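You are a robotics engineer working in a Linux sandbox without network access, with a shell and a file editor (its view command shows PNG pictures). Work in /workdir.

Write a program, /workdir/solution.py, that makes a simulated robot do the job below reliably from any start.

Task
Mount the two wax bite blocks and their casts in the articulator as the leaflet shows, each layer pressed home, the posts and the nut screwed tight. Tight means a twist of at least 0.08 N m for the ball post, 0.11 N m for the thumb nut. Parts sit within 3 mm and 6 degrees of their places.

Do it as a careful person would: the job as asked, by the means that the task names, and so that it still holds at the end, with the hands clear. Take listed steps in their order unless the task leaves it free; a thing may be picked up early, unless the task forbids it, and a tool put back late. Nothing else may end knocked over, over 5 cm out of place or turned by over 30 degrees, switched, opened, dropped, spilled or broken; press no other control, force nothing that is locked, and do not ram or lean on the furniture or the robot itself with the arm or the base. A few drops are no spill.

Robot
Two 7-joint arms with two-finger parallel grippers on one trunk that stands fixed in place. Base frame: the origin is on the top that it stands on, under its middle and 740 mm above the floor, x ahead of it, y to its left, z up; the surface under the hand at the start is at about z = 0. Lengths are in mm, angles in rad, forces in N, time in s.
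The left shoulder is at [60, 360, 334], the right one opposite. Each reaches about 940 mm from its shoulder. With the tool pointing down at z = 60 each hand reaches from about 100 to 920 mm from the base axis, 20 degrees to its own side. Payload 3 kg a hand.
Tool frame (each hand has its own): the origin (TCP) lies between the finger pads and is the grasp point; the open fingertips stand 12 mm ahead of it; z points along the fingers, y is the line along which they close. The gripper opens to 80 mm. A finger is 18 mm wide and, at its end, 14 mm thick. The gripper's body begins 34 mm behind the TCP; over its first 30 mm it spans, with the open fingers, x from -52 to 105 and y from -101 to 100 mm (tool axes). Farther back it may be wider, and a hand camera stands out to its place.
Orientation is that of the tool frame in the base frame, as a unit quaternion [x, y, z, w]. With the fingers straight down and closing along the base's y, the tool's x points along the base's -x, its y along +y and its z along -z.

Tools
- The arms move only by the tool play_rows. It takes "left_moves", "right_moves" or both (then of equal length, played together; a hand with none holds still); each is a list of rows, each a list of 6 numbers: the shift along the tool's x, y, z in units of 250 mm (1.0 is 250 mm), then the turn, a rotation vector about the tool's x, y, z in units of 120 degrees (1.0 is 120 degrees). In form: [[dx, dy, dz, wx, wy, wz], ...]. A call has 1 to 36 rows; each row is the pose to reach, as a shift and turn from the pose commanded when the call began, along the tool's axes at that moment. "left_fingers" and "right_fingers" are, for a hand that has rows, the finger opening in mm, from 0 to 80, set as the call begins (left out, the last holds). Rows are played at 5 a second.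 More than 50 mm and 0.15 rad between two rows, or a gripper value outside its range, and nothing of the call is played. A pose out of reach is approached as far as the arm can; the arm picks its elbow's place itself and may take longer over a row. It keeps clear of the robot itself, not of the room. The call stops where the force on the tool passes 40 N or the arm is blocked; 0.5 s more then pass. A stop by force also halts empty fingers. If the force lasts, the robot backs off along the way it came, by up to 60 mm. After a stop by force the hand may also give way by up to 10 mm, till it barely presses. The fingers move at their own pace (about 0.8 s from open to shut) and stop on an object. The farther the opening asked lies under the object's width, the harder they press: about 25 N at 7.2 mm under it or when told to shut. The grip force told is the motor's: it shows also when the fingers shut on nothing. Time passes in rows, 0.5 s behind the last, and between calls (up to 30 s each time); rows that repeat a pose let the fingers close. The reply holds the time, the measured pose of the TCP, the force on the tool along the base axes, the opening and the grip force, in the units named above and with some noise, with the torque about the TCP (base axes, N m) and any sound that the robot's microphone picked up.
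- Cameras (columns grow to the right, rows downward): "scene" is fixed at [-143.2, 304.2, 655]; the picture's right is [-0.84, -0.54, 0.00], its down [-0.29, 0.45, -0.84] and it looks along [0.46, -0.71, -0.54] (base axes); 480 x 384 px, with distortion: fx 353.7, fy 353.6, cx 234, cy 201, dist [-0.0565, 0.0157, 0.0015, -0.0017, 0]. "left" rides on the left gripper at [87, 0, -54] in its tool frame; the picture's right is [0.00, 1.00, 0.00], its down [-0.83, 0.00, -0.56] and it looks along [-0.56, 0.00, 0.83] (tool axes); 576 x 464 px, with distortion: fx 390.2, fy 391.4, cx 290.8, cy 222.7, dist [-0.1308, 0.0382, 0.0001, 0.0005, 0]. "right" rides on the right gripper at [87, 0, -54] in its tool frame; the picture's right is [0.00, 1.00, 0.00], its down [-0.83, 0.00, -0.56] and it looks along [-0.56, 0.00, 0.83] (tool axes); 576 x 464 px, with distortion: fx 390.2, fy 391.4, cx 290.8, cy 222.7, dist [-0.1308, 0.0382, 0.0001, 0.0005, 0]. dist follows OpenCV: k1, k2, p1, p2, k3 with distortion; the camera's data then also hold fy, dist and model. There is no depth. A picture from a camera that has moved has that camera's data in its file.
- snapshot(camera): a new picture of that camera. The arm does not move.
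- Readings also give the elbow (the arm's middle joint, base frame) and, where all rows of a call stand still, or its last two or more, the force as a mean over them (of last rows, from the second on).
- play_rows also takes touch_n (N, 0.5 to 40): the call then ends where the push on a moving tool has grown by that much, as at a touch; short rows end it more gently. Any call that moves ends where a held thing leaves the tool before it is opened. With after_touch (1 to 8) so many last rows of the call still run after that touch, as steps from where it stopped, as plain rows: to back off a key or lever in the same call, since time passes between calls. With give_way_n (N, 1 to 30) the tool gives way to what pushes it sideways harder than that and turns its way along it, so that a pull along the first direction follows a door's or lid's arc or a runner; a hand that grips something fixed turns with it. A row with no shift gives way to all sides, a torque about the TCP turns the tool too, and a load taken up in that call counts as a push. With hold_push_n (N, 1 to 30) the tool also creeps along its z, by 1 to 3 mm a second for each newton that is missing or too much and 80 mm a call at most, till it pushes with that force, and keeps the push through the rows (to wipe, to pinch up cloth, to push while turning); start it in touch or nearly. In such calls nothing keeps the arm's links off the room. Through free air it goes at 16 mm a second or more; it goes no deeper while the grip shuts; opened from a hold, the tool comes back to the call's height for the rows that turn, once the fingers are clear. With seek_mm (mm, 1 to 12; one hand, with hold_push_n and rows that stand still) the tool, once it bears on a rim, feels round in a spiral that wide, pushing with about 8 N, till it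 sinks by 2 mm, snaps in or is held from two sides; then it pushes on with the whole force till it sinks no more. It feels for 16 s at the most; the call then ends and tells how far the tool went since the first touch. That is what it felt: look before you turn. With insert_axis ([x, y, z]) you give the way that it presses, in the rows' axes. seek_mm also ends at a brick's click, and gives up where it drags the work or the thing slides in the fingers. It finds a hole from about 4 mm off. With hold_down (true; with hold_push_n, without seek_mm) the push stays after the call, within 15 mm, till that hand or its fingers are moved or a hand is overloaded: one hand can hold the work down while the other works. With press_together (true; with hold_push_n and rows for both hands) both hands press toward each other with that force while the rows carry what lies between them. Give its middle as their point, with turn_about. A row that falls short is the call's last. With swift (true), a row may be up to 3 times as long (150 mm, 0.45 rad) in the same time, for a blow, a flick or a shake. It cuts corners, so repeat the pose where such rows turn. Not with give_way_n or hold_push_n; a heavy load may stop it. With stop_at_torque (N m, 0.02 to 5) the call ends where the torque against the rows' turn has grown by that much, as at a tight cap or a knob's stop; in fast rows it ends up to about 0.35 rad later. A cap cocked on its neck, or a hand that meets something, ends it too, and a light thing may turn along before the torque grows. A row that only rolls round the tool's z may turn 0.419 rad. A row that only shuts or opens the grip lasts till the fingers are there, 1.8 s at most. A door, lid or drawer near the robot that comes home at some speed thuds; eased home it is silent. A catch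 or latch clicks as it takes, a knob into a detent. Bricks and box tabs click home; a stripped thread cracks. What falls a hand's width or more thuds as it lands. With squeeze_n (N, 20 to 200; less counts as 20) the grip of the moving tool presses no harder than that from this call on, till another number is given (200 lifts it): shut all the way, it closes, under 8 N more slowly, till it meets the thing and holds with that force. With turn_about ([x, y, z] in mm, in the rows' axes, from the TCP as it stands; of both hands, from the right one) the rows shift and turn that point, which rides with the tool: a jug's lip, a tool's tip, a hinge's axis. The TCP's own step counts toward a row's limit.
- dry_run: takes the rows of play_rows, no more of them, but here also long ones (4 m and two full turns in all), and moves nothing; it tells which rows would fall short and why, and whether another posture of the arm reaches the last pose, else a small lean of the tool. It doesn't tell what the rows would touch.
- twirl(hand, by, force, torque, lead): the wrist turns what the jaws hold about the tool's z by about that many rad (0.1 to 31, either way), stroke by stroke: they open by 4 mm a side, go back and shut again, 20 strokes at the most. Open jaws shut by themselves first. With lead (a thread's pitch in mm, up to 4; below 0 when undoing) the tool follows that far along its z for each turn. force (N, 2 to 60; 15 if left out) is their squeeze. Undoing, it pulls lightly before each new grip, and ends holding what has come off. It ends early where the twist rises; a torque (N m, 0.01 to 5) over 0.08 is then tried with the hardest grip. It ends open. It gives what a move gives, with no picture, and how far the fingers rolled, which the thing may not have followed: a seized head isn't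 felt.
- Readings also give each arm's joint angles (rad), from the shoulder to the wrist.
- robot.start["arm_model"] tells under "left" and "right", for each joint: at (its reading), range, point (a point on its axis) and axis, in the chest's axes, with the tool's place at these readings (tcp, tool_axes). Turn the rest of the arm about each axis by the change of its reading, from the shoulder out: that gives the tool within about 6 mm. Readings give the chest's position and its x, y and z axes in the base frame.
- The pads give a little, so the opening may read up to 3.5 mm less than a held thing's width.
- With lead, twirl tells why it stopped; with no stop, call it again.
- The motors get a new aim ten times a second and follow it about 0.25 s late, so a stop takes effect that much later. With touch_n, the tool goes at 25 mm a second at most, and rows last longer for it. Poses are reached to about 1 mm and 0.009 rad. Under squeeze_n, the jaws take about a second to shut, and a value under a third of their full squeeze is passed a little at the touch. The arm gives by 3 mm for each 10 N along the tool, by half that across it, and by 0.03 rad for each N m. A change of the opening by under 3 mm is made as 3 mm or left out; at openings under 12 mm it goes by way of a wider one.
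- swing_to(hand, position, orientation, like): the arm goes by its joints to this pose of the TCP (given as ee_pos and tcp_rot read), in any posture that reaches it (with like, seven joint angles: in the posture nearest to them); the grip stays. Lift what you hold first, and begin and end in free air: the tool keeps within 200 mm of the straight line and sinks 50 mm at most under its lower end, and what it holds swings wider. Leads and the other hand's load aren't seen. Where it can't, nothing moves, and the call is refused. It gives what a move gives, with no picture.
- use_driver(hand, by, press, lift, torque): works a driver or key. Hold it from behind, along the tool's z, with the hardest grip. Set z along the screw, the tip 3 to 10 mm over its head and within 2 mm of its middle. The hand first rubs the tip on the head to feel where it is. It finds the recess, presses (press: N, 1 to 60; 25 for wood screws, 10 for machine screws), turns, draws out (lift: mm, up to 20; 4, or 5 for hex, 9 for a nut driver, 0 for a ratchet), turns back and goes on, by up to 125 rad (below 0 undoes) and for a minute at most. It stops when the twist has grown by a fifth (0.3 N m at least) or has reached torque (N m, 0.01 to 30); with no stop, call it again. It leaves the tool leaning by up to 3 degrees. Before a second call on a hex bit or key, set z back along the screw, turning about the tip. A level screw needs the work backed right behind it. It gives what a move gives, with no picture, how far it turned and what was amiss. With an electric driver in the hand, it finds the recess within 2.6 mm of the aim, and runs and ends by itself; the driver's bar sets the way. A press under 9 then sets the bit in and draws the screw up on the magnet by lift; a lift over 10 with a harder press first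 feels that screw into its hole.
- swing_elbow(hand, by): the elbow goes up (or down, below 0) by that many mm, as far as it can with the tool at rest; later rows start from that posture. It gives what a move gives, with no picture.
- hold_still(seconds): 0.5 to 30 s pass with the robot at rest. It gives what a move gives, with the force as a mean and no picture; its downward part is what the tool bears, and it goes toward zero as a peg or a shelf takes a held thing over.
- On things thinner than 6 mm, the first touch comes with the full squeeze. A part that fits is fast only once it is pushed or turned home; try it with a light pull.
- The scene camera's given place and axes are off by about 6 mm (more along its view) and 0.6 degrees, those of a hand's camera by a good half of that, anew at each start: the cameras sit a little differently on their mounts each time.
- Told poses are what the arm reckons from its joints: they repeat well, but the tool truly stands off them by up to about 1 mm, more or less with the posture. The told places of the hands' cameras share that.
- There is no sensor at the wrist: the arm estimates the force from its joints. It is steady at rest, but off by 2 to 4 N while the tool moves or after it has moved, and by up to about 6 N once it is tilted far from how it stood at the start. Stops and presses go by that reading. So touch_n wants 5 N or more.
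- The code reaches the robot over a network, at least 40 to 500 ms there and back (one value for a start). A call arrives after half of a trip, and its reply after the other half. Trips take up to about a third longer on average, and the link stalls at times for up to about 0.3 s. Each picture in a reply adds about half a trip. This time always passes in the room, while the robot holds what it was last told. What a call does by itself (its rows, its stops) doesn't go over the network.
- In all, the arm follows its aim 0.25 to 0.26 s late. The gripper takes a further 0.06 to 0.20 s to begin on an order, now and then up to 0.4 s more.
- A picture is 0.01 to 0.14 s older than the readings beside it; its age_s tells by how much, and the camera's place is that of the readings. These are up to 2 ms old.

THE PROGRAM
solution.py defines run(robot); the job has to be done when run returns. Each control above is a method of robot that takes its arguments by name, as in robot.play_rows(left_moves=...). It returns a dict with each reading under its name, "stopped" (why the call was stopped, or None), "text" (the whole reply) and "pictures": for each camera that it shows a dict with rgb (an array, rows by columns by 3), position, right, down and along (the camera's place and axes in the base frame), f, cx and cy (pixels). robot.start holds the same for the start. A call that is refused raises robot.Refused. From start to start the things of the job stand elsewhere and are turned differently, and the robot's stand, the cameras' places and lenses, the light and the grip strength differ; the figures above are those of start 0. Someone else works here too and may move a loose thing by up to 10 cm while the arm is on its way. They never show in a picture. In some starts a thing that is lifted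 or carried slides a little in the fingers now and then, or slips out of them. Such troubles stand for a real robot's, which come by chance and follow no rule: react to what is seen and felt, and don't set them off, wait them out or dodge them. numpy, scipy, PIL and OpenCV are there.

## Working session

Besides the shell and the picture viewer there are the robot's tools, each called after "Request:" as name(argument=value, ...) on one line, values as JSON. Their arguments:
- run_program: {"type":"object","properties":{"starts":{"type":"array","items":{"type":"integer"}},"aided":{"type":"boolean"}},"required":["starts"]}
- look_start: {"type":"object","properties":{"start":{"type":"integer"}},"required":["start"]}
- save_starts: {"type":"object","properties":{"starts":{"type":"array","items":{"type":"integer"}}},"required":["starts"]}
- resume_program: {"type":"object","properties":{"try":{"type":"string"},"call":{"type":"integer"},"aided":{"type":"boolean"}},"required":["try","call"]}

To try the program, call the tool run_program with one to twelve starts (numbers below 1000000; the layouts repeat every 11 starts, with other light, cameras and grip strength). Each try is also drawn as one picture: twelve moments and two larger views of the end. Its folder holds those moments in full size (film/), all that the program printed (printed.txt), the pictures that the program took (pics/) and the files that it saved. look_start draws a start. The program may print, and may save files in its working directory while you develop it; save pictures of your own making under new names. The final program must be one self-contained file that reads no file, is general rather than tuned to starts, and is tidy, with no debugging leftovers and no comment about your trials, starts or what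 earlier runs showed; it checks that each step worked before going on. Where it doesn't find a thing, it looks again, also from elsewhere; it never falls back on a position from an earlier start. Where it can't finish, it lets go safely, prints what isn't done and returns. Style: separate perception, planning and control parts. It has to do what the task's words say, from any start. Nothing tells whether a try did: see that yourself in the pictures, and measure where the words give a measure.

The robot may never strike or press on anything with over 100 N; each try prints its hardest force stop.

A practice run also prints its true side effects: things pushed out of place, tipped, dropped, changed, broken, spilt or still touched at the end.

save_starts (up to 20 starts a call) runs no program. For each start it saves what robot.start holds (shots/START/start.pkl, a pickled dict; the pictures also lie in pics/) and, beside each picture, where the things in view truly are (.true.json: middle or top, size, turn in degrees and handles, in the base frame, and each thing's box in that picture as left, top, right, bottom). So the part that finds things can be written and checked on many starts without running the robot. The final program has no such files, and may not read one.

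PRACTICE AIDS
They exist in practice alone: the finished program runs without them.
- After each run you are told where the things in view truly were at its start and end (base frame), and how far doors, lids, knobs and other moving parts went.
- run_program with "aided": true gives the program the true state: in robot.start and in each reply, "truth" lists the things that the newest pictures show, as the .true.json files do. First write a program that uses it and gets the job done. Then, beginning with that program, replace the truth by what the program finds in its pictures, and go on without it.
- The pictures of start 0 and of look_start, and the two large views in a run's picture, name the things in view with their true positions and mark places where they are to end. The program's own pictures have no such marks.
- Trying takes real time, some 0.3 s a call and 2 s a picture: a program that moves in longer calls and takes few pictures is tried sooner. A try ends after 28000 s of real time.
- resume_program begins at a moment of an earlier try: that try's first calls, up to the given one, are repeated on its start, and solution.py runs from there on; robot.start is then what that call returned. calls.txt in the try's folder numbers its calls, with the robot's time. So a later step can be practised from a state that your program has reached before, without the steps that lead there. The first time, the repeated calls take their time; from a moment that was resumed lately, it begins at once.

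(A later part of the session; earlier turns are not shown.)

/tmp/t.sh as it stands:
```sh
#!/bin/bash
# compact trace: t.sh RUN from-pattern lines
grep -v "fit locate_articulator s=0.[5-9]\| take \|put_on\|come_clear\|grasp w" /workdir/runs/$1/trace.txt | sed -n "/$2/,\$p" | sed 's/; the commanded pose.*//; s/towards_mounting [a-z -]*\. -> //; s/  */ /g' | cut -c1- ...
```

```bash
cd /workdir; /tmp/t.sh 034_start46 "=====" 175 190
```

```text
[29 35s] ===== white-topped plate
[29 35s] <white-topped plate 0.0 l w58 y0 t0 r0 > l w58 y0 t0 r0 @[ 263.9 -172.9 12.9 -89.4 0. ]>
[34 61s] fit locate s=0.74 n=384 d=[-0.9 0.2 0.1 0. -0. 0.2]
[42 74s] fit measure_held s=0.64 n=405 d=[ 0.2 -0.4 -0.1 0.3 0.4 0.3]
[55 89s] ! heard: snap
[55 89s] press over floor 8.2:-0(0) 6.7:1(0) 5.7:0(2) 4.5:1(2) 4.4:4(1) 4.3:6(1) 4.3:9(2) 4.3:10(2) 4.2:12(2) 3.2:15(2)
[56 90s] lower [ 262.9 -171.9 29. -6.4 179.4] -> 0.19
[59 95s] fit locate s=0.73 n=382 d=[ 0.3 -0.7 -0.1 0.4 -0.3 -0. ]
[59 95s] inspect white-topped plate [ 0.2 0. -0.1 -0.1 0.4]
[59 95s] TRUE whip 0,-0,-0 y0 loose 0
[59 95s] ===== horseshoe cast
[59 95s] <horseshoe cast 0.0 l w70 y90 t0 r0 > l w70 y90 t0 r0 @[ 262.7 -171.8 33.2 -89.4 0. ]>
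[63 101s] fit locate s=0.50 n=771 d=[-0.7 0. 1.4 0.1 -0. -0.2]
[71 114s] fit measure_held s=0.49 n=835 d=[-1.2 -0.4 0.5 0.1 -0.1 0.4]
[85 130s] ! heard: snap
[85 130s] press over floor 7.5:-0(0) 6.2:-1(1) 5.6:-1(1) 4.5:0(1) 4.4:3(0) 4.4:5(1) 4.3:8(2) 4.2:11(2) 3.7:13(3) 3.7:13(1) 3.0:15(2)
[86 132s] lower [ 267.4 -171.2 50.6 -65.6 179.7] -> 0.02
[89 137s] fit locate s=0.49 n=779 d=[ 0.3 -1. 0.4 0.5 0.1 0.2]
[89 137s] inspect horseshoe cast [-0.1 -0.2 0.8 -0. 0.6]
[89 137s] TRUE whip 0,-0,-0 y0 | horc -1,0,-0 y0 loose 0
[89 137s] ===== horseshoe bite block
[89 137s] <horseshoe bite block 0.0 l w10 y75 t0 r0 > l w10 y75 t0 r0 @[ 254.9 -171.9 53.6 -89.4 0. ]>
[93 142s] fit locate s=0.59 n=667 d=[-0.8 -0.2 0.8 -0. -0. -0.4]
[101 157s] fit measure_held s=0.65 n=636 d=[ 0.1 -1.9 -0.1 -1.1 -0.3 -1. ]
[109 166s] ! heard: snap
[109 166s] press over floor 7.9:0(0) 6.9:0(0) 5.5:0(1) 4.8:2(1) 3.3:3(4)
[110 168s] lower [ 267.8 -191.2 75.7 138.7 178.9] -> 0.35
[113 172s] fit locate s=0.63 n=656 d=[-0.1 -0.4 -0.2 -0.6 -0.6 0.4]
[113 172s] inspect horseshoe bite block [0. 0.4 0.2 0.7 1.3]
[113 172s] TRUE whip 0,0,0 y0 | horc -1,-0,0 y1 | horb 0,-0,0 y2 loose 0
[113 172s] ===== palate bite block
[113 172s] <palate bite block 5.0 l w63 y270 t-20 r0 > l w63 y270 t-20 r0 @[ 140. 90. 0. -149.8 0. ]>
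[119 188s] fit locate s=0.59 n=416 d=[-0.5 -2.4 0.2 -0. -0. 0.2]
[123 198s] set_down [ 140. 90. 0. -149.8 0. ] l w63 y270 t-20 r0
[128 211s] fit measure_held s=0.53 n=550 d=[-0.5 0.7 0.4 0.5 0.1 0.9]
[135 221s] press over floor 6.8:-0(0) 6.0:-0(1) 4.6:-0(1) 3.6:-0(1) 3.5:2(2) 3.2:5(2)
[138 227s] <palate bite block 0.9 l w62 y270 t-14 r0 > l w62 y270 t-14 r0 @[ 254.5 -172. 74. -89.4 0. ]>
[141 230s] fit locate s=0.57 n=433 d=[ 0.8 -0.6 -0.3 -0. -0. 0.4]
[150 245s] fit measure_held s=0.51 n=595 d=[-0.4 0.1 0.1 0.3 0.1 0.6]
[159 256s] ! heard: snap
[159 256s] press over floor 7.8:0(0) 6.9:-0(0) 5.3:0(0) 4.4:1(0) 4.2:3(0) 3.1:4(0)
[160 257s] lower [ 264.6 -172.1 92.2 -177.8 165.7] -> 0.10
[163 261s] fit locate s=0.57 n=442 d=[ 0.5 -1. 0.4 -0.9 -0.6 0.8]
[163 261s] inspect palate bite block [ 0.4 -0.1 0.3 1.1 0.9]
[163 261s] TRUE whip 0,0,0 y0 | horc -1,-0,0 y1 | horb 0,-0,0 y2 | palb 0,-0,0 y1 loose 0
[163 261s] ===== keyed cast
[163 261s] <keyed cast 2.9 l w68 y305 t0 r0 > l w68 y305 t0 r0 @[ 261.9 -171.9 87.3 -89.3 0. ]>
[168 270s] fit locate s=0.87 n=355 d=[-1. -0.8 -0.3 -0. 0. -0. ]
[177 285s] fit measure_held s=0.82 n=452 d=[ 0.9 -0.5 -0.1 0. -0.1 -0. ]
[186 296s] ! heard: snap
[186 296s] press over floor 7.8:0(0) 6.4:-0(1) 5.1:0(0) 4.3:2(0) 4.1:3(0) 3.3:4(2)
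[187 297s] ! heard: pop
[187 297s] lower [ 266.2 -174.7 108. 160.2 179.8] -> 0.29
[188 299s] ! heard: snap
[190 302s] fit locate s=0.82 n=356 d=[-0. -0.3 -0.1 -0.2 0.5 -0.1]
[190 302s] inspect keyed cast [-0.4 -0.7 -0.1 -0.1 0.2]
[190 302s] TRUE whip 0,0,0 y0 | horc -1,-0,0 y1 | horb -1,-1,-1 y2 | palb -1,-1,0 y1 | keyc -1,-1,-0 y1 loose 0
[190 302s] ===== blue-topped plate
[190 302s] <blue-topped plate 1.2 l w72 y120 t0 r0 > l w72 y120 t0 r0 @[ 262. -171.8 108.7 -89.4 0. ]>
[194 311s] fit locate s=0.90 n=439 d=[-0.9 -1.3 0.6 -0.1 0. 0.5]
[203 326s] fit measure_held s=0.79 n=625 d=[-0.2 -0.1 0.3 0.2 -0.2 0.6]
[214 339s] ! heard: snap
[214 339s] press over floor 6.9:0(0) 6.5:-0(0) 5.5:0(0) 4.7:1(0) 4.6:3(0) 4.6:5(0) 4.2:8(2) 3.3:10(2)
[215 340s] lower [ 262. -171.3 124.5 0.1 179.8] -> 0.28
[218 345s] fit locate s=0.85 n=438 d=[ 0.1 -0.6 -0.1 -0.4 0.5 0.4]
[218 345s] inspect blue-topped plate [-0.2 -0.6 0.5 0.3 0.3]
[218 345s] TRUE whip 0,0,0 y0 | horc -1,-0,0 y1 | horb -1,-1,-1 y2 | palb -1,-1,0 y1 | keyc -1,-1,-0 y1 | blup -1,-1,-0 y1 loose 0
[218 345s] ===== first ball post
[218 345s] <first ball post 0.4 l w18 y270 t-14 r0 > l w18 y200 t-14 r0 @[ 326.6 -220.7 12.5 -89.3 0. ]>
[224 358s] fit locate s=0.78 n=131 d=[ 1.3 1.2 1.5 -0.1 0.1 -0. ]
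[234 383s] fit measure_held s=0.85 n=188 d=[ 0. 0.3 -0.2 0.2 -0.9 -0. ]
[240 390s] press over floor 13.4:3(1) 13.4:4(1) 13.3:8(1)
[241 391s] lower [ 326.9 -221.6 105. 110.3 166.6] -> 10.29
[244 394s] fit measure_held s=0.83 n=187 d=[ 0.1 -0. -0.1 0.1 -0.3 -0. ]
[256 408s] press over floor 12.7:1(1) 11.6:1(1) 10.1:1(0) 8.9:1(1) 7.4:1(1) 6.9:1(4) 6.4:3(4) 6.5:4(5) 6.5:9(1)
[257 409s] lower [ 326.6 -221.6 104.9 110.8 166.9] -> 3.52
[260 414s] fit locate s=0.86 n=194 d=[ 1.1 -1.4 -0.3 -0.2 -0.2 -0. ]
[260 414s] inspect first ball post [ 0.1 0.2 3.1 -70.3 0. ]
[260 414s] tighten first ball post
[260 414s] turning first ball post . -> (l w18 y260 t0 r0, 60)
[265 420s] fit locate s=0.71 n=174 d=[ 0.4 0.5 0. 0.2 -0.1 -0. ]
[265 420s] inspect first ball post [0.1 0.1 2.8 0.1 0.2]
[304 600s] ! fingers rolled: 0.035 | strokes: 2 | stopped: the twist at the wrist rose to the torque asked for
[307 604s] fit locate s=0.73 n=171 d=[ 0.7 0.2 -2.4 -0.2 0.2 0. ]
[307 604s] inspect first ball post [0.1 0.3 0.5 0.2 0.1]
[307 604s] TRUE whip 0,0,0 y0 | horc -0,-0,0 y1 | horb 0,-1,-1 y1 | palb 0,-1,0 y0 | keyc 0,0,-0 y0 | blup 0,0,-0 y0 | posp 0,1,0 loose 0
[307 604s] ===== second ball post
[307 604s] <second ball post 0.5 l w18 y290 t10 r0 > l w18 y100 t10 r0 @[ 325.9 -122.2 13.2 -89.6 0. ]>
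[312 620s] fit locate s=0.76 n=122 d=[ 0.9 1.6 0.4 0.3 0.3 -0. ]
[322 640s] fit measure_held s=0.59 n=158 d=[ 0.5 0.2 -1. 0.2 -0.4 0. ]
[332 652s] press over floor 11.5:0(0) 10.0:0(0) 9.0:0(0) 7.6:0(1) 6.8:1(3) 6.8:3(1) 6.8:6(4)
[333 653s] lower [ 326.7 -122.2 104. 5.8 169. ] -> 3.80
[336 658s] fit locate s=0.65 n=151 d=[ 0.3 1. -0.7 0.6 -0.1 -0. ]
[336 658s] inspect second ball post [ 0.4 0.1 3.2 169.8 0.5]
[336 658s] tighten second ball post
[336 658s] turning second ball post . -> (l w18 y350 t0 r0, 60)
[341 665s] fit locate s=0.72 n=173 d=[ 0.6 0.5 0.4 -0.1 0. -0. ]
[341 665s] inspect second ball post [ 0.4 0.4 3.1 -0.1 0.1]
[378 838s] ! fingers rolled: 0.733 | strokes: 2 | stopped: the twist at the wrist rose to the torque asked for
[381 842s] fit locate s=0.77 n=170 d=[-1.2 -0.2 -2.7 -0. -0.2 -0. ]
[381 842s] inspect second ball post [ 0.2 0.4 0.5 -0.3 0.2]
[381 842s] TRUE whip 0,0,0 y0 | horc -0,-0,0 y1 | horb 0,-1,-1 y2 | palb 0,-1,0 y1 | keyc -0,-1,-0 y1 | blup 0,-1,-0 y1 | posp 0,1,0 | posp -0,0,0 loose 0
[381 842s] ===== incisal table
[381 842s] <incisal table 2.2 r w32 y190 t47 r0 > r w32 y210 t47 r0 @[ 194.2 -172.5 13.1 -89.3 0. ]>
[386 859s] fit locate s=0.84 n=89 d=[0.2 0.2 0.4 0. 0. 0. ]
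[395 875s] fit measure_held s=0.93 n=117 d=[-0.1 -0.1 -0.3 -0.3 0. 0. ]
[406 888s] ! heard: snap
[406 888s] press over floor 8.1:-0(1) 6.4:-0(1) 5.4:-1(1) 4.6:0(1) 4.5:4(2) 4.4:8(2) 4.3:16(3) 3.4:16(1)
[407 890s] lower [ 194.3 -171.5 30.8 120.9 133.1] -> 0.45
[410 895s] fit locate s=0.99 n=89 d=[ 1.4 -0.1 -0.5 0.1 0. 0. ]
[410 895s] inspect incisal table [ 0. 0.5 -0. 19.4 0.2]
[410 895s] TRUE whip 0,-0,-0 y0 | horc 0,-1,-0 y0 | horb -0,-2,-1 y1 | palb -0,-2,-0 y0 | keyc 0,-1,-0 y0 | blup 0,-1,-1 y0 | posp 0,-1,-0 | posp 0,-0,-0 | inct -0,-0,-0 loose 0
[410 895s] ===== top arm
[410 895s] <top arm 1.9 l w32 y270 t0 r0 > l w32 y270 t0 r0 @[ 262.2 -172.4 119.1 -88.9 0. ]>
[416 906s] fit locate s=0.89 n=650 d=[-1.8 0.7 0.3 -0. 0. 0.1]
[426 924s] fit measure_held s=0.86 n=706 d=[ 0. 0.1 -0.2 0. -0. -0. ]
[437 937s] press over floor 8.2:0(0) 6.8:0(0) 5.4:1(1) 4.5:1(1) 3.0:1(1) 2.1:0(1) 0.5:0(0) -0.2:0(1)
[444 945s] press over floor 5.7:-0(0) 4.3:-0(0) 3.5:-0(0) 2.7:2(1) 2.7:4(1) 2.6:8(3)
[445 946s] lower [ 286.2 -171.9 142.1 -52.1 179.6] -> -0.44
[448 950s] fit locate s=0.87 n=633 d=[ 0.3 -1.1 -0.3 -0.2 -0.2 0.1]
[448 950s] inspect top arm [-0.5 -0.8 -0.6 0.1 0.2]
[448 950s] TRUE whip 0,-0,-0 y0 | horc 0,-1,-0 y0 | horb -0,-2,-1 y1 | palb -0,-2,-0 y0 | keyc 0,-1,-0 y0 | blup 0,-1,-1 y0 | posp 0,-1,-0 | posp 0,-0,-0 | inct -0,-0,-0 | topa -1,-1,-1 y0 l
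[448 950s] ===== thumb nut
[448 950s] <thumb nut 0.0 l w26 y280 t0 r0 > l w26 y100 t0 r0 @[ 261.6 -172.1 137. -89.1 0. ]>
[453 964s] fit locate s=0.96 n=140 d=[-0. 0.2 0.2 0. 0. -0. ]
[462 981s] fit measure_held s=0.92 n=146 d=[ 0.8 -0.1 -0.9 -0.4 0.8 -0.1]
[469 990s] press over floor 11.4:0(1) 10.4:0(1) 10.4:3(0) 10.3:5(1)
[470 991s] lower [ 262. -172. 151.4 17.8 179.2] -> 7.33
[473 996s] fit locate s=0.94 n=140 d=[ 0.4 0.2 -0.5 0.9 0.1 0. ]
[473 996s] inspect thumb nut [ -0. -0.4 6.4 -179.8 1.1]
[473 996s] tighten thumb nut
[473 996s] turning thumb nut . -> (l w26 y110 t0 r0, 90)
[476 998s] fit locate s=0.95 n=140 d=[ 0.3 -0.3 1.1 -0.8 -0.5 -0. ]
[476 998s] inspect thumb nut [-0.1 -0.3 6.3 0. 1. ]
[485 1039s] ! heard: pop | fingers rolled: 0.367 | strokes: 1 | stopped: it has come off its thread and is still held
[486 1040s] ! heard: snap
[489 1058s] ! heard: pop | fingers rolled: 1.571 | strokes: 2
[529 1282s] ! fingers rolled: 0.209 | strokes: 2 | stopped: the twist at the wrist rose to the torque asked for
[532 1287s] fit locate s=0.86 n=139 d=[-0.6 -0. -6. -0.6 0.5 0. ]
[532 1287s] inspect thumb nut [-0.8 -1. 0.8 -0.8 1.4]
[532 1287s] push_home blue-topped plate 29
[532 1287s] push blue-topped plate . -> l w0 y90 t0 r0
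[535 1289s] fit locate_articulator s=0.33 n=794 d=[-0.3 -0.6 -0.4 0. -0. -0.5]
[535 1289s] SETBACK the articulator is not where it was
[536 1292s] survey (white-topped plate, horseshoe cast, horseshoe bite block, palate bite block, keyed cast, blue-topped plate, first ball post, second ball post, incisal table, top arm)
[551 1310s] ===== thumb nut
[551 1310s] tighten thumb nut
[551 1310s] turning thumb nut . -> (l w26 y100 t0 r0, 90)
[556 1322s] fit locate s=0.92 n=139 d=[-1.1 -1.3 0.4 -0.9 -0.2 0. ]
[556 1322s] inspect thumb nut [-0.9 -0.5 0.3 0. 0.9]
[559 1340s] ! fingers rolled: 0.209 | strokes: 2 | stopped: the twist at the wrist rose to the torque asked for
[561 1342s] fit locate s=0.88 n=139 d=[-0.1 0.2 0. -0.1 -0.1 -0. ]
[561 1342s] inspect thumb nut [-0.6 -0.6 0.4 -0.2 1. ]
[561 1342s] push_home blue-topped plate 29
[561 1342s] push blue-topped plate . -> l w0 y90 t0 r0
[565 1346s] fit locate_articulator s=0.33 n=813 d=[ 0. -1.4 -0.2 0. -0. -0.8]
[565 1346s] SETBACK the articulator is not where it was
[566 1349s] survey (white-topped plate, horseshoe cast, horseshoe bite block, palate bite block, keyed cast, blue-topped plate, first ball post, second ball post, incisal table, top arm)
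[580 1364s] ===== thumb nut
[580 1364s] tighten thumb nut
[580 1364s] turning thumb nut . -> (l w26 y110 t0 r0, 90)
[585 1376s] fit locate s=0.95 n=139 d=[-1.8 -1.5 0.5 -0.7 -0.4 -0. ]
[585 1376s] inspect thumb nut [-0.8 -0.7 0.5 -0.1 0.8]
[588 1392s] ! fingers rolled: 0.035 | strokes: 2 | stopped: the twist at the wrist rose to the torque asked for
[590 1395s] fit locate s=0.93 n=137 d=[ 0.2 -0.1 0.2 -0.4 0.2 0. ]
[590 1395s] inspect thumb nut [-0.8 -0.8 0.6 -0. 1.1]
[590 1395s] push_home blue-topped plate 29
[590 1395s] push blue-topped plate . -> l w0 y90 t0 r0
[594 1398s] fit locate_articulator s=0.32 n=816 d=[-0.5 -1.4 -0.4 0. -0. -0.6]
[594 1398s] SETBACK the articulator is not where it was
[595 1401s] survey (white-topped plate, horseshoe cast, horseshoe bite block, palate bite block, keyed cast, blue-topped plate, first ball post, second ball post, incisal table, top arm)
[609 1418s] ===== thumb nut
[609 1418s] tighten thumb nut
[609 1418s] turning thumb nut . -> (l w26 y350 t0 r0, 90)
[614 1430s] fit locate s=0.95 n=140 d=[-1.6 -1.3 0.5 0.3 0.7 -0. ]
```

View /workdir/runs/034_start46/film.png

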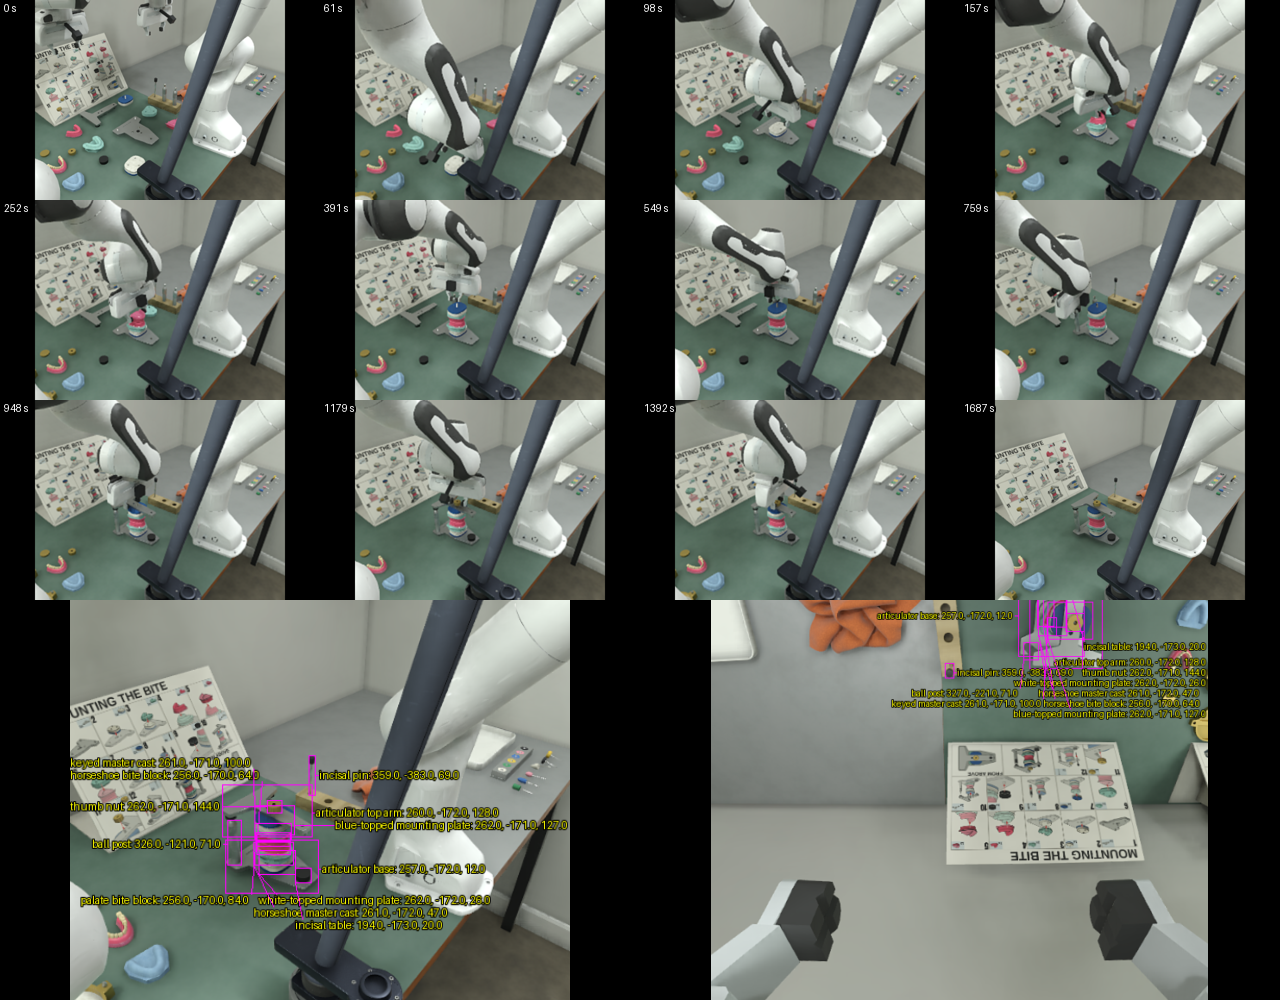

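```bash
cd /workdir; for s in 44 49; do echo "--- $s"; grep -n "heard: pop\|SETBACK" runs/034_start$s/trace.txt | cut -c1-170 | head -20; /tmp/t.sh 034_start$s "===== top arm" 48 200; done
```

```text
--- 44
209:[553 1490s]    ! heard: pop | fingers rolled: 1.047 | strokes: 1 | stopped: it has come off its thread and is still held
225:[602 1701s]    ! heard: pop, pop, pop
229:[614 1723s]    ! heard: pop | stopped in row 18 (right hand): the force on the tool changed by as much as was asked; the commanded pose now lies on the row's line, as
236:[624 1739s] SETBACK the top arm is not where it was
241:[630 1753s] SETBACK the spot for the incisal pin is not free
244:[649 1786s] SETBACK not found: the articulator base
245:[663 1814s] SETBACK not found: the articulator base
246:[677 1841s] SETBACK not found: the incisal pin
[452 1191s] ===== top arm
[452 1191s] <top arm 0.0 r w32 y90 t0 r0 > r w32 y90 t0 r0 @[ 402.6 -461.8 119.6 -85.7 0. ]>
[458 1205s] fit locate s=0.96 n=511 d=[-0. -0.3 -0.1 0.1 -0. -0. ]
[468 1227s] fit measure_held s=0.91 n=483 d=[-0.3 -0.2 0.1 0.1 -0.2 0.1]
[479 1245s] press over floor 7.6:0(0) 6.8:0(0) 5.4:0(0) 4.4:0(0) 3.2:-0(0) 2.3:-0(0) 0.7:1(2) -0.6:1(1)
[486 1256s] press over floor 5.9:1(0) 5.1:1(0) 3.4:2(0) 3.0:4(1) 2.9:4(1) 2.9:7(2)
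[487 1257s] lower [ 425.7 -459.8 142.1 -108.2 179.7] -> -0.06
[490 1263s] fit locate s=0.90 n=500 d=[ 0. -0.3 -0. 0.3 0.1 -0. ]
[490 1263s] inspect top arm [-0.3 -0.3 -0.1 0.2 0.3]
[490 1263s] TRUE whip 0,-0,0 y1 | horc 0,-0,0 y1 | horb -0,-1,-1 y1 | palb 1,-1,0 y3 | keyc 0,-0,-0 y1 | blup 0,-0,-0 y0 | posp -0,1,0 | posp -0,-0,0 | inct 1,-0,0 | topa 0,-1,-0 y0 loose 0
[490 1263s] ===== thumb nut
[490 1263s] <thumb nut 0.7 l w26 y290 t33 r0 > l w26 y200 t33 r0 @[ 402. -461.8 136.6 -85.8 0. ]>
[495 1279s] fit locate s=0.87 n=122 d=[ 2.4 1.2 -0.6 -0. -0. -0. ]
[501 1296s] ! refused swing_to: it found no way there; nothing moved
[510 1313s] fit measure_held s=0.89 n=159 d=[-0.2 -0.2 -0.6 -0.9 1. 0.5]
[519 1329s] press over floor 11.9:-0(1) 10.9:-0(0) 9.5:-1(1) 9.5:2(1) 9.5:4(1) 9.5:5(1)
[520 1330s] lower [ 402.8 -460.3 155.6 116. 148. ] -> 6.54
[523 1336s] fit locate s=0.92 n=126 d=[-0.4 0.2 -0.2 0.3 -0.3 0. ]
[523 1336s] inspect thumb nut [ -0.2 0.2 6.6 -90.3 0.3]
[523 1336s] tighten thumb nut
[523 1336s] turning thumb nut . -> (r w26 y130 t0 r0, 90)
[528 1348s] fit locate s=0.95 n=137 d=[-0.1 -1.2 1.3 -0.4 -0.5 0. ]
[528 1348s] inspect thumb nut [ 0.1 -0. 6.6 0.2 0.7]
[553 1490s] ! heard: pop | fingers rolled: 1.047 | strokes: 1 | stopped: it has come off its thread and is still held
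[554 1493s] ! heard: snap
[581 1656s] ! fingers rolled: 0.209 | strokes: 2 | stopped: the twist at the wrist rose to the torque asked for
[584 1661s] fit locate s=0.92 n=137 d=[-0.2 -0.1 -5.5 -0.2 -0. 0. ]
[584 1661s] inspect thumb nut [-0.4 -0.7 0.9 -0.4 0.8]
[584 1661s] TRUE whip 0,-0,0 y1 | horc 0,-0,0 y1 | horb -0,-0,-1 y1 | palb 0,-0,0 y2 | keyc 0,-0,-0 y0 | blup 0,-0,-0 y0 | posp -0,1,0 | posp -0,-0,0 | inct 1,-0,0 | topa 1,-1,-0 y1 | thun 0,-0,-0 loo
[584 1661s] ===== incisal pin
[584 1661s] <incisal pin 0.4 r w14 y220 t18 r0 > r w14 y60 t18 r0 @[ 335. -467.9 26. -85. 0. ]>
[588 1673s] fit locate s=0.86 n=97 d=[ 3.9 1.5 -1.5 0.9 -2. -0. ]
[597 1692s] fit measure_held s=0.79 n=144 d=[-0.7 0.6 -0. 0.4 2. -0. ]
[597 1692s] fit locate s=0.82 n=300 d=[ 0.5 0. 0. 0. -0. 0.4]
[602 1701s] ! heard: pop, pop, pop
[602 1701s] press over floor 7.2:0(1) 6.1:0(0)
[603 1703s] ! heard: snap, pop, snap, snap | stopped in row 3 (right hand): the force on the tool changed by as much as was asked
[613 1718s] press over floor 8.5:1(0) 7.3:2(1) 5.8:2(1) 5.6:3(1) 4.1:3(1) 2.9:3(1) 1.8:3(1) 0.3:3(1) -0.8:2(1)
[614 1723s] ! heard: pop | stopped in row 18 (right hand): the force on the tool changed by as much as was asked
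[615 1724s] ! heard: snap
[620 1732s] press over floor 7.7:0(1) 6.8:0(1) 5.8:0(1) 5.7:3(1) 5.6:5(2)
[621 1733s] lower [ 334.6 -468.9 154.7 -26.3 164.2] -> 54.72
[624 1739s] fit measure_held s=0.84 n=153 d=[-0.3 0. -0.2 0.6 3.9 0. ]
[624 1739s] fit locate_articulator s=0.41 n=972 d=[-0.2 0.5 -0. -0. 0. -0.4]
[624 1739s] fit locate s=0.32 n=297 d=[-1. 0.7 -0. 0. 0. -1.7]
[624 1739s] SETBACK the top arm is not where it was
[625 1746s] set_down [ 270.2 -668.6 5.1 90.5 0. ] r w14 y220 t18 r0
[629 1750s] fit measure_held s=0.81 n=153 d=[ 0.2 0. -0.1 -0.1 -0.8 0. ]
--- 49
60:[133 213s]    ! heard: pop
134:[272 550s] SETBACK the left arm cannot get there
208:[467 1016s]    ! heard: pop | fingers rolled: 0.192 | strokes: 1 | stopped: it has come off its thread and is still held
216:[525 1311s] SETBACK the articulator is not where it was
232:[554 1369s] SETBACK the articulator is not where it was
248:[583 1427s] SETBACK the articulator is not where it was
264:[612 1486s] SETBACK the articulator is not where it was
280:[641 1545s] SETBACK the articulator is not where it was
296:[670 1604s] SETBACK the articulator is not where it was
312:[699 1664s] SETBACK the articulator is not where it was
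328:[728 1725s] SETBACK the articulator is not where it was
[397 894s] ===== top arm
[397 894s] <top arm 3.8 l w32 y270 t0 r0 > l w32 y270 t0 r0 @[ 309. -148.1 119.8 -89.5 0. ]>
[403 910s] fit locate s=0.89 n=640 d=[-0.1 -1. -0.3 -0. -0. 0.1]
[413 928s] fit measure_held s=0.82 n=711 d=[ 0.6 -0.9 -0.3 -0.3 0. -0.3]
[423 941s] press over floor 7.5:1(1) 6.1:2(0) 5.2:2(1) 3.9:1(1) 2.3:0(2) 1.3:1(1) -0.1:3(1)
[431 950s] press over floor 6.1:0(2) 4.9:1(3) 3.4:0(1) 3.3:1(1) 3.1:3(2) 3.1:6(2) 3.1:10(2)
[432 951s] lower [ 332.6 -148.4 141.9 -21.4 179.6] -> 0.15
[435 957s] fit locate s=0.89 n=642 d=[ 0.2 0. -0.4 0. 0.1 -0.2]
[435 957s] inspect top arm [-0.2 0.2 0.6 -0.4 0.2]
[435 957s] TRUE whip 0,0,0 y0 | horc -0,-0,0 y1 | horb 0,-0,-1 y0 | palb 0,-0,0 y1 | keyc 0,1,-0 y0 | blup 0,1,-0 y0 | posp -1,0,0 | posp -1,0,0 | inct 0,0,0 | topa 0,0,-0 y0 loose 0
[435 957s] ===== thumb nut
[435 957s] <thumb nut 0.0 l w26 y270 t0 r0 > l w26 y240 t0 r0 @[ 309.1 -148.6 135.8 -89.3 0. ]>
[440 970s] fit locate s=0.95 n=138 d=[ 0.2 -0.4 -0.4 0. -0. -0. ]
[449 988s] fit measure_held s=0.97 n=160 d=[ 0.8 0.7 -0.5 0.8 0.1 0.6]
[457 998s] press over floor 12.4:2(1) 12.0:4(2) 9.9:1(1) 9.9:4(1) 9.9:6(2)
[458 999s] lower [ 308. -147.9 152.2 -87.3 179.1] -> 6.90
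[461 1004s] fit locate s=0.96 n=141 d=[ 0.2 0.2 -0.3 0.1 0.4 -0. ]
[461 1004s] inspect thumb nut [ 0.5 0.2 6.5 -30.9 0.4]
[461 1004s] tighten thumb nut
[461 1004s] turning thumb nut . -> (l w26 y290 t0 r0, 90)
[464 1007s] fit locate s=0.95 n=140 d=[ 0.7 0.5 1. 0.7 0.3 -0. ]
[464 1007s] inspect thumb nut [0.2 0.1 6.5 0.2 0.7]
[467 1016s] ! heard: pop | fingers rolled: 0.192 | strokes: 1 | stopped: it has come off its thread and is still held
[517 1300s] ! fingers rolled: 0.035 | strokes: 2 | stopped: the twist at the wrist rose to the torque asked for
[520 1304s] fit locate s=0.94 n=141 d=[-0.5 0.2 -5.6 0.2 -0.3 0. ]
[520 1304s] inspect thumb nut [-0.4 1. 0.9 -0.9 0.9]
[520 1304s] push_home blue-topped plate 29
[520 1304s] push blue-topped plate . -> l w0 y270 t0 r0
[525 1311s] fit locate_articulator s=0.10 n=581 d=[-0.5 0.1 -0.1 -0. 0. -0.8]
[525 1311s] SETBACK the articulator is not where it was
[526 1314s] survey (white-topped plate, horseshoe cast, horseshoe bite block, palate bite block, keyed cast, blue-topped plate, first ball post, second ball post, incisal table, top arm)
[540 1334s] ===== thumb nut
[540 1334s] tighten thumb nut
[540 1334s] turning thumb nut . -> (l w26 y290 t0 r0, 90)
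[545 1346s] fit locate s=0.95 n=139 d=[ 0.4 0.1 -0.9 0.8 0.2 -0. ]
[545 1346s] inspect thumb nut [-0.3 0.8 0.6 -0.2 0.8]
[548 1363s] ! fingers rolled: 0.209 | strokes: 2 | stopped: the twist at the wrist rose to the torque asked for
[550 1366s] fit locate s=0.95 n=140 d=[ 0.1 0.1 -0. 0.1 -0.1 0. ]
[550 1366s] inspect thumb nut [-0.4 0.9 0.7 -0.2 0.9]
[550 1366s] push_home blue-topped plate 29
[550 1366s] push blue-topped plate . -> l w0 y270 t0 r0
[554 1369s] fit locate_articulator s=0.11 n=566 d=[ 0.5 -0.9 0. 0. 0. 0.3]
[554 1369s] SETBACK the articulator is not where it was
[555 1372s] survey (white-topped plate, horseshoe cast, horseshoe bite block, palate bite block, keyed cast, blue-topped plate, first ball post, second ball post, incisal table, top arm)
[569 1391s] ===== thumb nut
[569 1391s] tighten thumb nut
[569 1391s] turning thumb nut . -> (l w26 y310 t0 r0, 90)
[574 1403s] fit locate s=0.91 n=140 d=[ 0.1 0.7 -0.9 1. 0.4 0. ]
```

```bash
cd /workdir; /tmp/t.sh 034_start40 "===== first ball" 30 200; grep -l "heard: pop.*rolled" runs/*/trace.txt; for f in runs/0[23]*/trace.txt; do n=$(grep -c "tighten thumb" $f); [ $n -gt 0 ] && echo $f $n; done
```

```text
[195 324s] ===== first ball post
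[195 324s] <first ball post 0.4 l w18 y60 t-7 r0 > l w18 y200 t-7 r0 @[ 342. -202.2 13.1 -88.2 0. ]>
[201 338s] fit locate s=0.73 n=154 d=[-0.5 0.8 1.3 -0.6 0.8 -0. ]
[205 348s] SETBACK there is no free way for the left arm
[206 351s] set_down [ 236.8 -375.8 5.6 92.8 0. ] l w18 y60 t-7 r0
[211 361s] fit measure_held s=0.78 n=186 d=[ 1.1 -0.1 -1.2 0.3 -0.7 -0. ]
[212 364s] ! stopped in row 7 (left hand): the force on the tool changed by as much as was asked
[212 364s] SETBACK the spot for the first ball post is not free
[213 365s] ! stopped in row 2 (left hand): the force on the tool changed by as much as was asked
[216 373s] survey (white-topped plate, horseshoe cast, horseshoe bite block, palate bite block, keyed cast, blue-topped plate)
[230 393s] SETBACK not found: the second ball post
[244 417s] SETBACK not found: the second ball post
[258 442s] SETBACK not found: the second ball post
runs/034_start44/trace.txt
runs/034_start46/trace.txt
runs/034_start49/trace.txt
runs/032_start23/trace.txt 1
runs/032_start27/trace.txt 1
runs/034_start44/trace.txt 1
runs/034_start46/trace.txt 8
runs/034_start49/trace.txt 8
```

```bash
cd /workdir; ls runs/034_start44 runs/034_start44/film; sed -n '548,556p;596,632p' runs/034_start44/calls.txt | cut -c1-220; sed -n '/def tighten/,/^def run/p' /tmp/src_032/60_job.py; grep -A12 "tighten thumb" runs/032_start23/trace.txt runs/032_start27/trace.txt | cut -c1-200
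```

```text
runs/034_start44:
calls.txt
film
film.png
log.pkl
pics
printed.txt
solution.py
state1.pkl
state10.pkl
state11.pkl
state2.pkl
state3.pkl
state4.pkl
state5.pkl
state6.pkl
state7.pkl
state8.pkl
state9.pkl
trace.txt

runs/034_start44/film:
00_0s.png
01_48s.png
02_100s.png
03_181s.png
04_283s.png
05_434s.png
06_610s.png
07_842s.png
08_1044s.png
09_1296s.png
10_1523s.png
11_1851s.png
548 1468.8 s twirl
549 1472.4 s play_rows
550 1480.6 s twirl
551 1484.2 s play_rows
552 1489.7 s twirl
553 1492.7 s play_rows
554 1500.2 s twirl
555 1503.7 s play_rows
556 1511.5 s twirl
596 1692.6 s snapshot
597 1694.7 s play_rows
598 1696.3 s play_rows
599 1698.0 s play_rows
600 1699.5 s play_rows
601 1701.1 s play_rows
602 1702.6 s play_rows
603 1704.1 s play_rows
604 1705.7 s play_rows
605 1707.2 s play_rows
606 1708.8 s play_rows
607 1710.4 s play_rows
608 1711.9 s play_rows
609 1713.5 s play_rows
610 1715.0 s play_rows
611 1716.6 s play_rows
612 1718.2 s play_rows
613 1722.6 s play_rows
614 1724.2 s play_rows
615 1725.7 s play_rows
616 1727.4 s play_rows
617 1729.0 s play_rows
618 1730.6 s play_rows
619 1732.1 s play_rows
620 1733.4 s play_rows
621 1737.4 s play_rows
622 1739.0 s play_rows
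623 1739.4 s snapshot
624 1746.2 s play_rows
625 1748.3 s swing_to
626 1749.8 s play_rows
627 1750.3 s dry_run
628 1750.8 s snapshot
629 1753.3 s play_rows
630 1754.7 s play_rows
631 1756.8 s play_rows
632 1760.1 s play_rows
    def tighten(self, part):
        """Screw a part down its stud, stroke by stroke, until it takes the torque."""
        way = self.planner.turning(part, self.things)
        if way is None:
            raise Setback(f"there is no room to turn the {part.name}")
        hold, stroke = way
        self.things[part] = above(seat_of(part, self.things), part.thread)
        arm, view = self.approach(part, hold)
        self.bench.off_seat(view, part)
        seat = seat_of(part, self.things)
        tool = pose_of((*self.things[part][:2, 3], seat[2, 3]), seat[:3, :3]) @ hold.pose
        arm.creep(above(tool, part.thread))
        for turned in range(0, int(360 * (part.thread / PITCH + 3)), stroke):
            arm.glide(above(tool, max(0, part.thread - turned * PITCH / 360)), spin_pace=8.4, rest=2)
            if arm.twirl(stroke, 20, part.torque):
                self.back_off(arm, hold.grip.opening)
                return self.bench.off_seat(arm.look(), part)
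        raise Setback(f"the {part.name} does not get tight")


def run(robot):
runs/032_start23/trace.txt:[510 1066s] tighten thumb nut
runs/032_start23/trace.txt-[510 1066s] turning thumb nut . -> (l w26 y100 t0 r0, 90)
runs/032_start23/trace.txt-[513 1073s]      fit locate_articulator s=0.79 n=1202 d=[ 0.4  0.9  0.8  0.1  0.  -0.3]
runs/032_start23/trace.txt-[513 1073s]      fit locate s=0.96 n=137 d=[ 1.  -0.1  1.8 -1.   0.2 -0. ]
runs/032_start23/trace.txt-[513 1073s] off_seat . thumb nut -> [ 0.6 -0.8  6.5  0.3  1.3]
runs/032_start23/trace.txt-[564 1354s]    ! fingers rolled: 0.384 | strokes: 2 | stopped: the twist at the wrist rose to the torque asked for
runs/032_start23/trace.txt-[567 1359s]      fit locate_articulator s=0.71 n=1509 d=[1.  0.4 0.1 0.  0.2 0.9]
runs/032_start23/trace.txt-[567 1359s]      fit locate s=0.92 n=136 d=[ 0.6  0.7 -6.   0.3  0.4  0. ]
runs/032_start23/trace.txt-[567 1359s] off_seat . thumb nut -> [-0.4 -0.5  0.4 -0.7  1.3]
runs/032_start23/trace.txt-[567 1359s] TRUE whip -0,-0,0 y0 | horc -0,-0,0 y0 | horb 1,-0,-1 y0 | palb 1,-0,0 y-1 | keyc 1,0,-0 y-1 | blup 1,0,-0 y-1 | posp 1,-0,0 | posp 1,0,0 | inct 0,-0,0 | topa 1,
runs/032_start23/trace.txt-[567 1359s] ===== incisal pin
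runs/032_start23/trace.txt-[567 1359s] towards_mounting incisal pin . -> <incisal pin 0.1 l w14 y170 t-7 r0 > l w14 y10 t-7 r0 @[ 191.2 -171.8   26.1  -91.2    0.7]>
runs/032_start23/trace.txt-[567 1359s] take incisal pin l w14 y170 t-7 r0
--
runs/032_start27/trace.txt:[454 990s] tighten thumb nut
runs/032_start27/trace.txt-[454 990s] turning thumb nut . -> (l w26 y120 t0 r0, 90)
runs/032_start27/trace.txt-[456 990s]      fit locate_articulator s=0.73 n=1558 d=[-0.2  0.1 -0.  -0.   0.  -0. ]
runs/032_start27/trace.txt-[456 990s]      fit locate s=0.94 n=148 d=[-0.3  0.   1.1 -0.8 -0.1 -0. ]
runs/032_start27/trace.txt-[456 990s] off_seat . thumb nut -> [-0.1 -0.2  6.9  0.   7. ]
runs/032_start27/trace.txt-[507 1277s]    ! fingers rolled: 0.75 | strokes: 2 | stopped: the twist at the wrist rose to the torque asked for
runs/032_start27/trace.txt-[509 1280s]      fit locate_articulator s=0.61 n=1406 d=[-0.3 -0.9  0.3  0.1 -0.1 -1. ]
runs/032_start27/trace.txt-[509 1280s]      fit locate s=0.90 n=148 d=[-1.3 -0.8 -6.9 -2.1  0.2 -0. ]
runs/032_start27/trace.txt-[509 1280s] off_seat . thumb nut -> [-0.9 -0.1  0.6  1.  17.1]
runs/032_start27/trace.txt-[509 1280s] TRUE whip 0,-0,-0 y0 | horc 0,-0,-0 y0 | horb -2,-0,-1 y-6 | palb -2,-0,-0 y-6 | keyc -2,0,-0 y-5 | blup -2,0,-1 y-6 | posp 0,0,-0 | posp 0,-0,-0 | inct -0,-0,-0
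runs/032_start27/trace.txt-[509 1280s] ===== incisal pin
runs/032_start27/trace.txt-[509 1280s] towards_mounting incisal pin . -> <incisal pin 0.1 l w14 y180 t-7 r0 > l w14 y200 t-7 r0 @[ 239.8 -145.3   26.4  -90.1    8.5]>
runs/032_start27/trace.txt-[509 1280s] take incisal pin l w14 y180 t-7 r0
```

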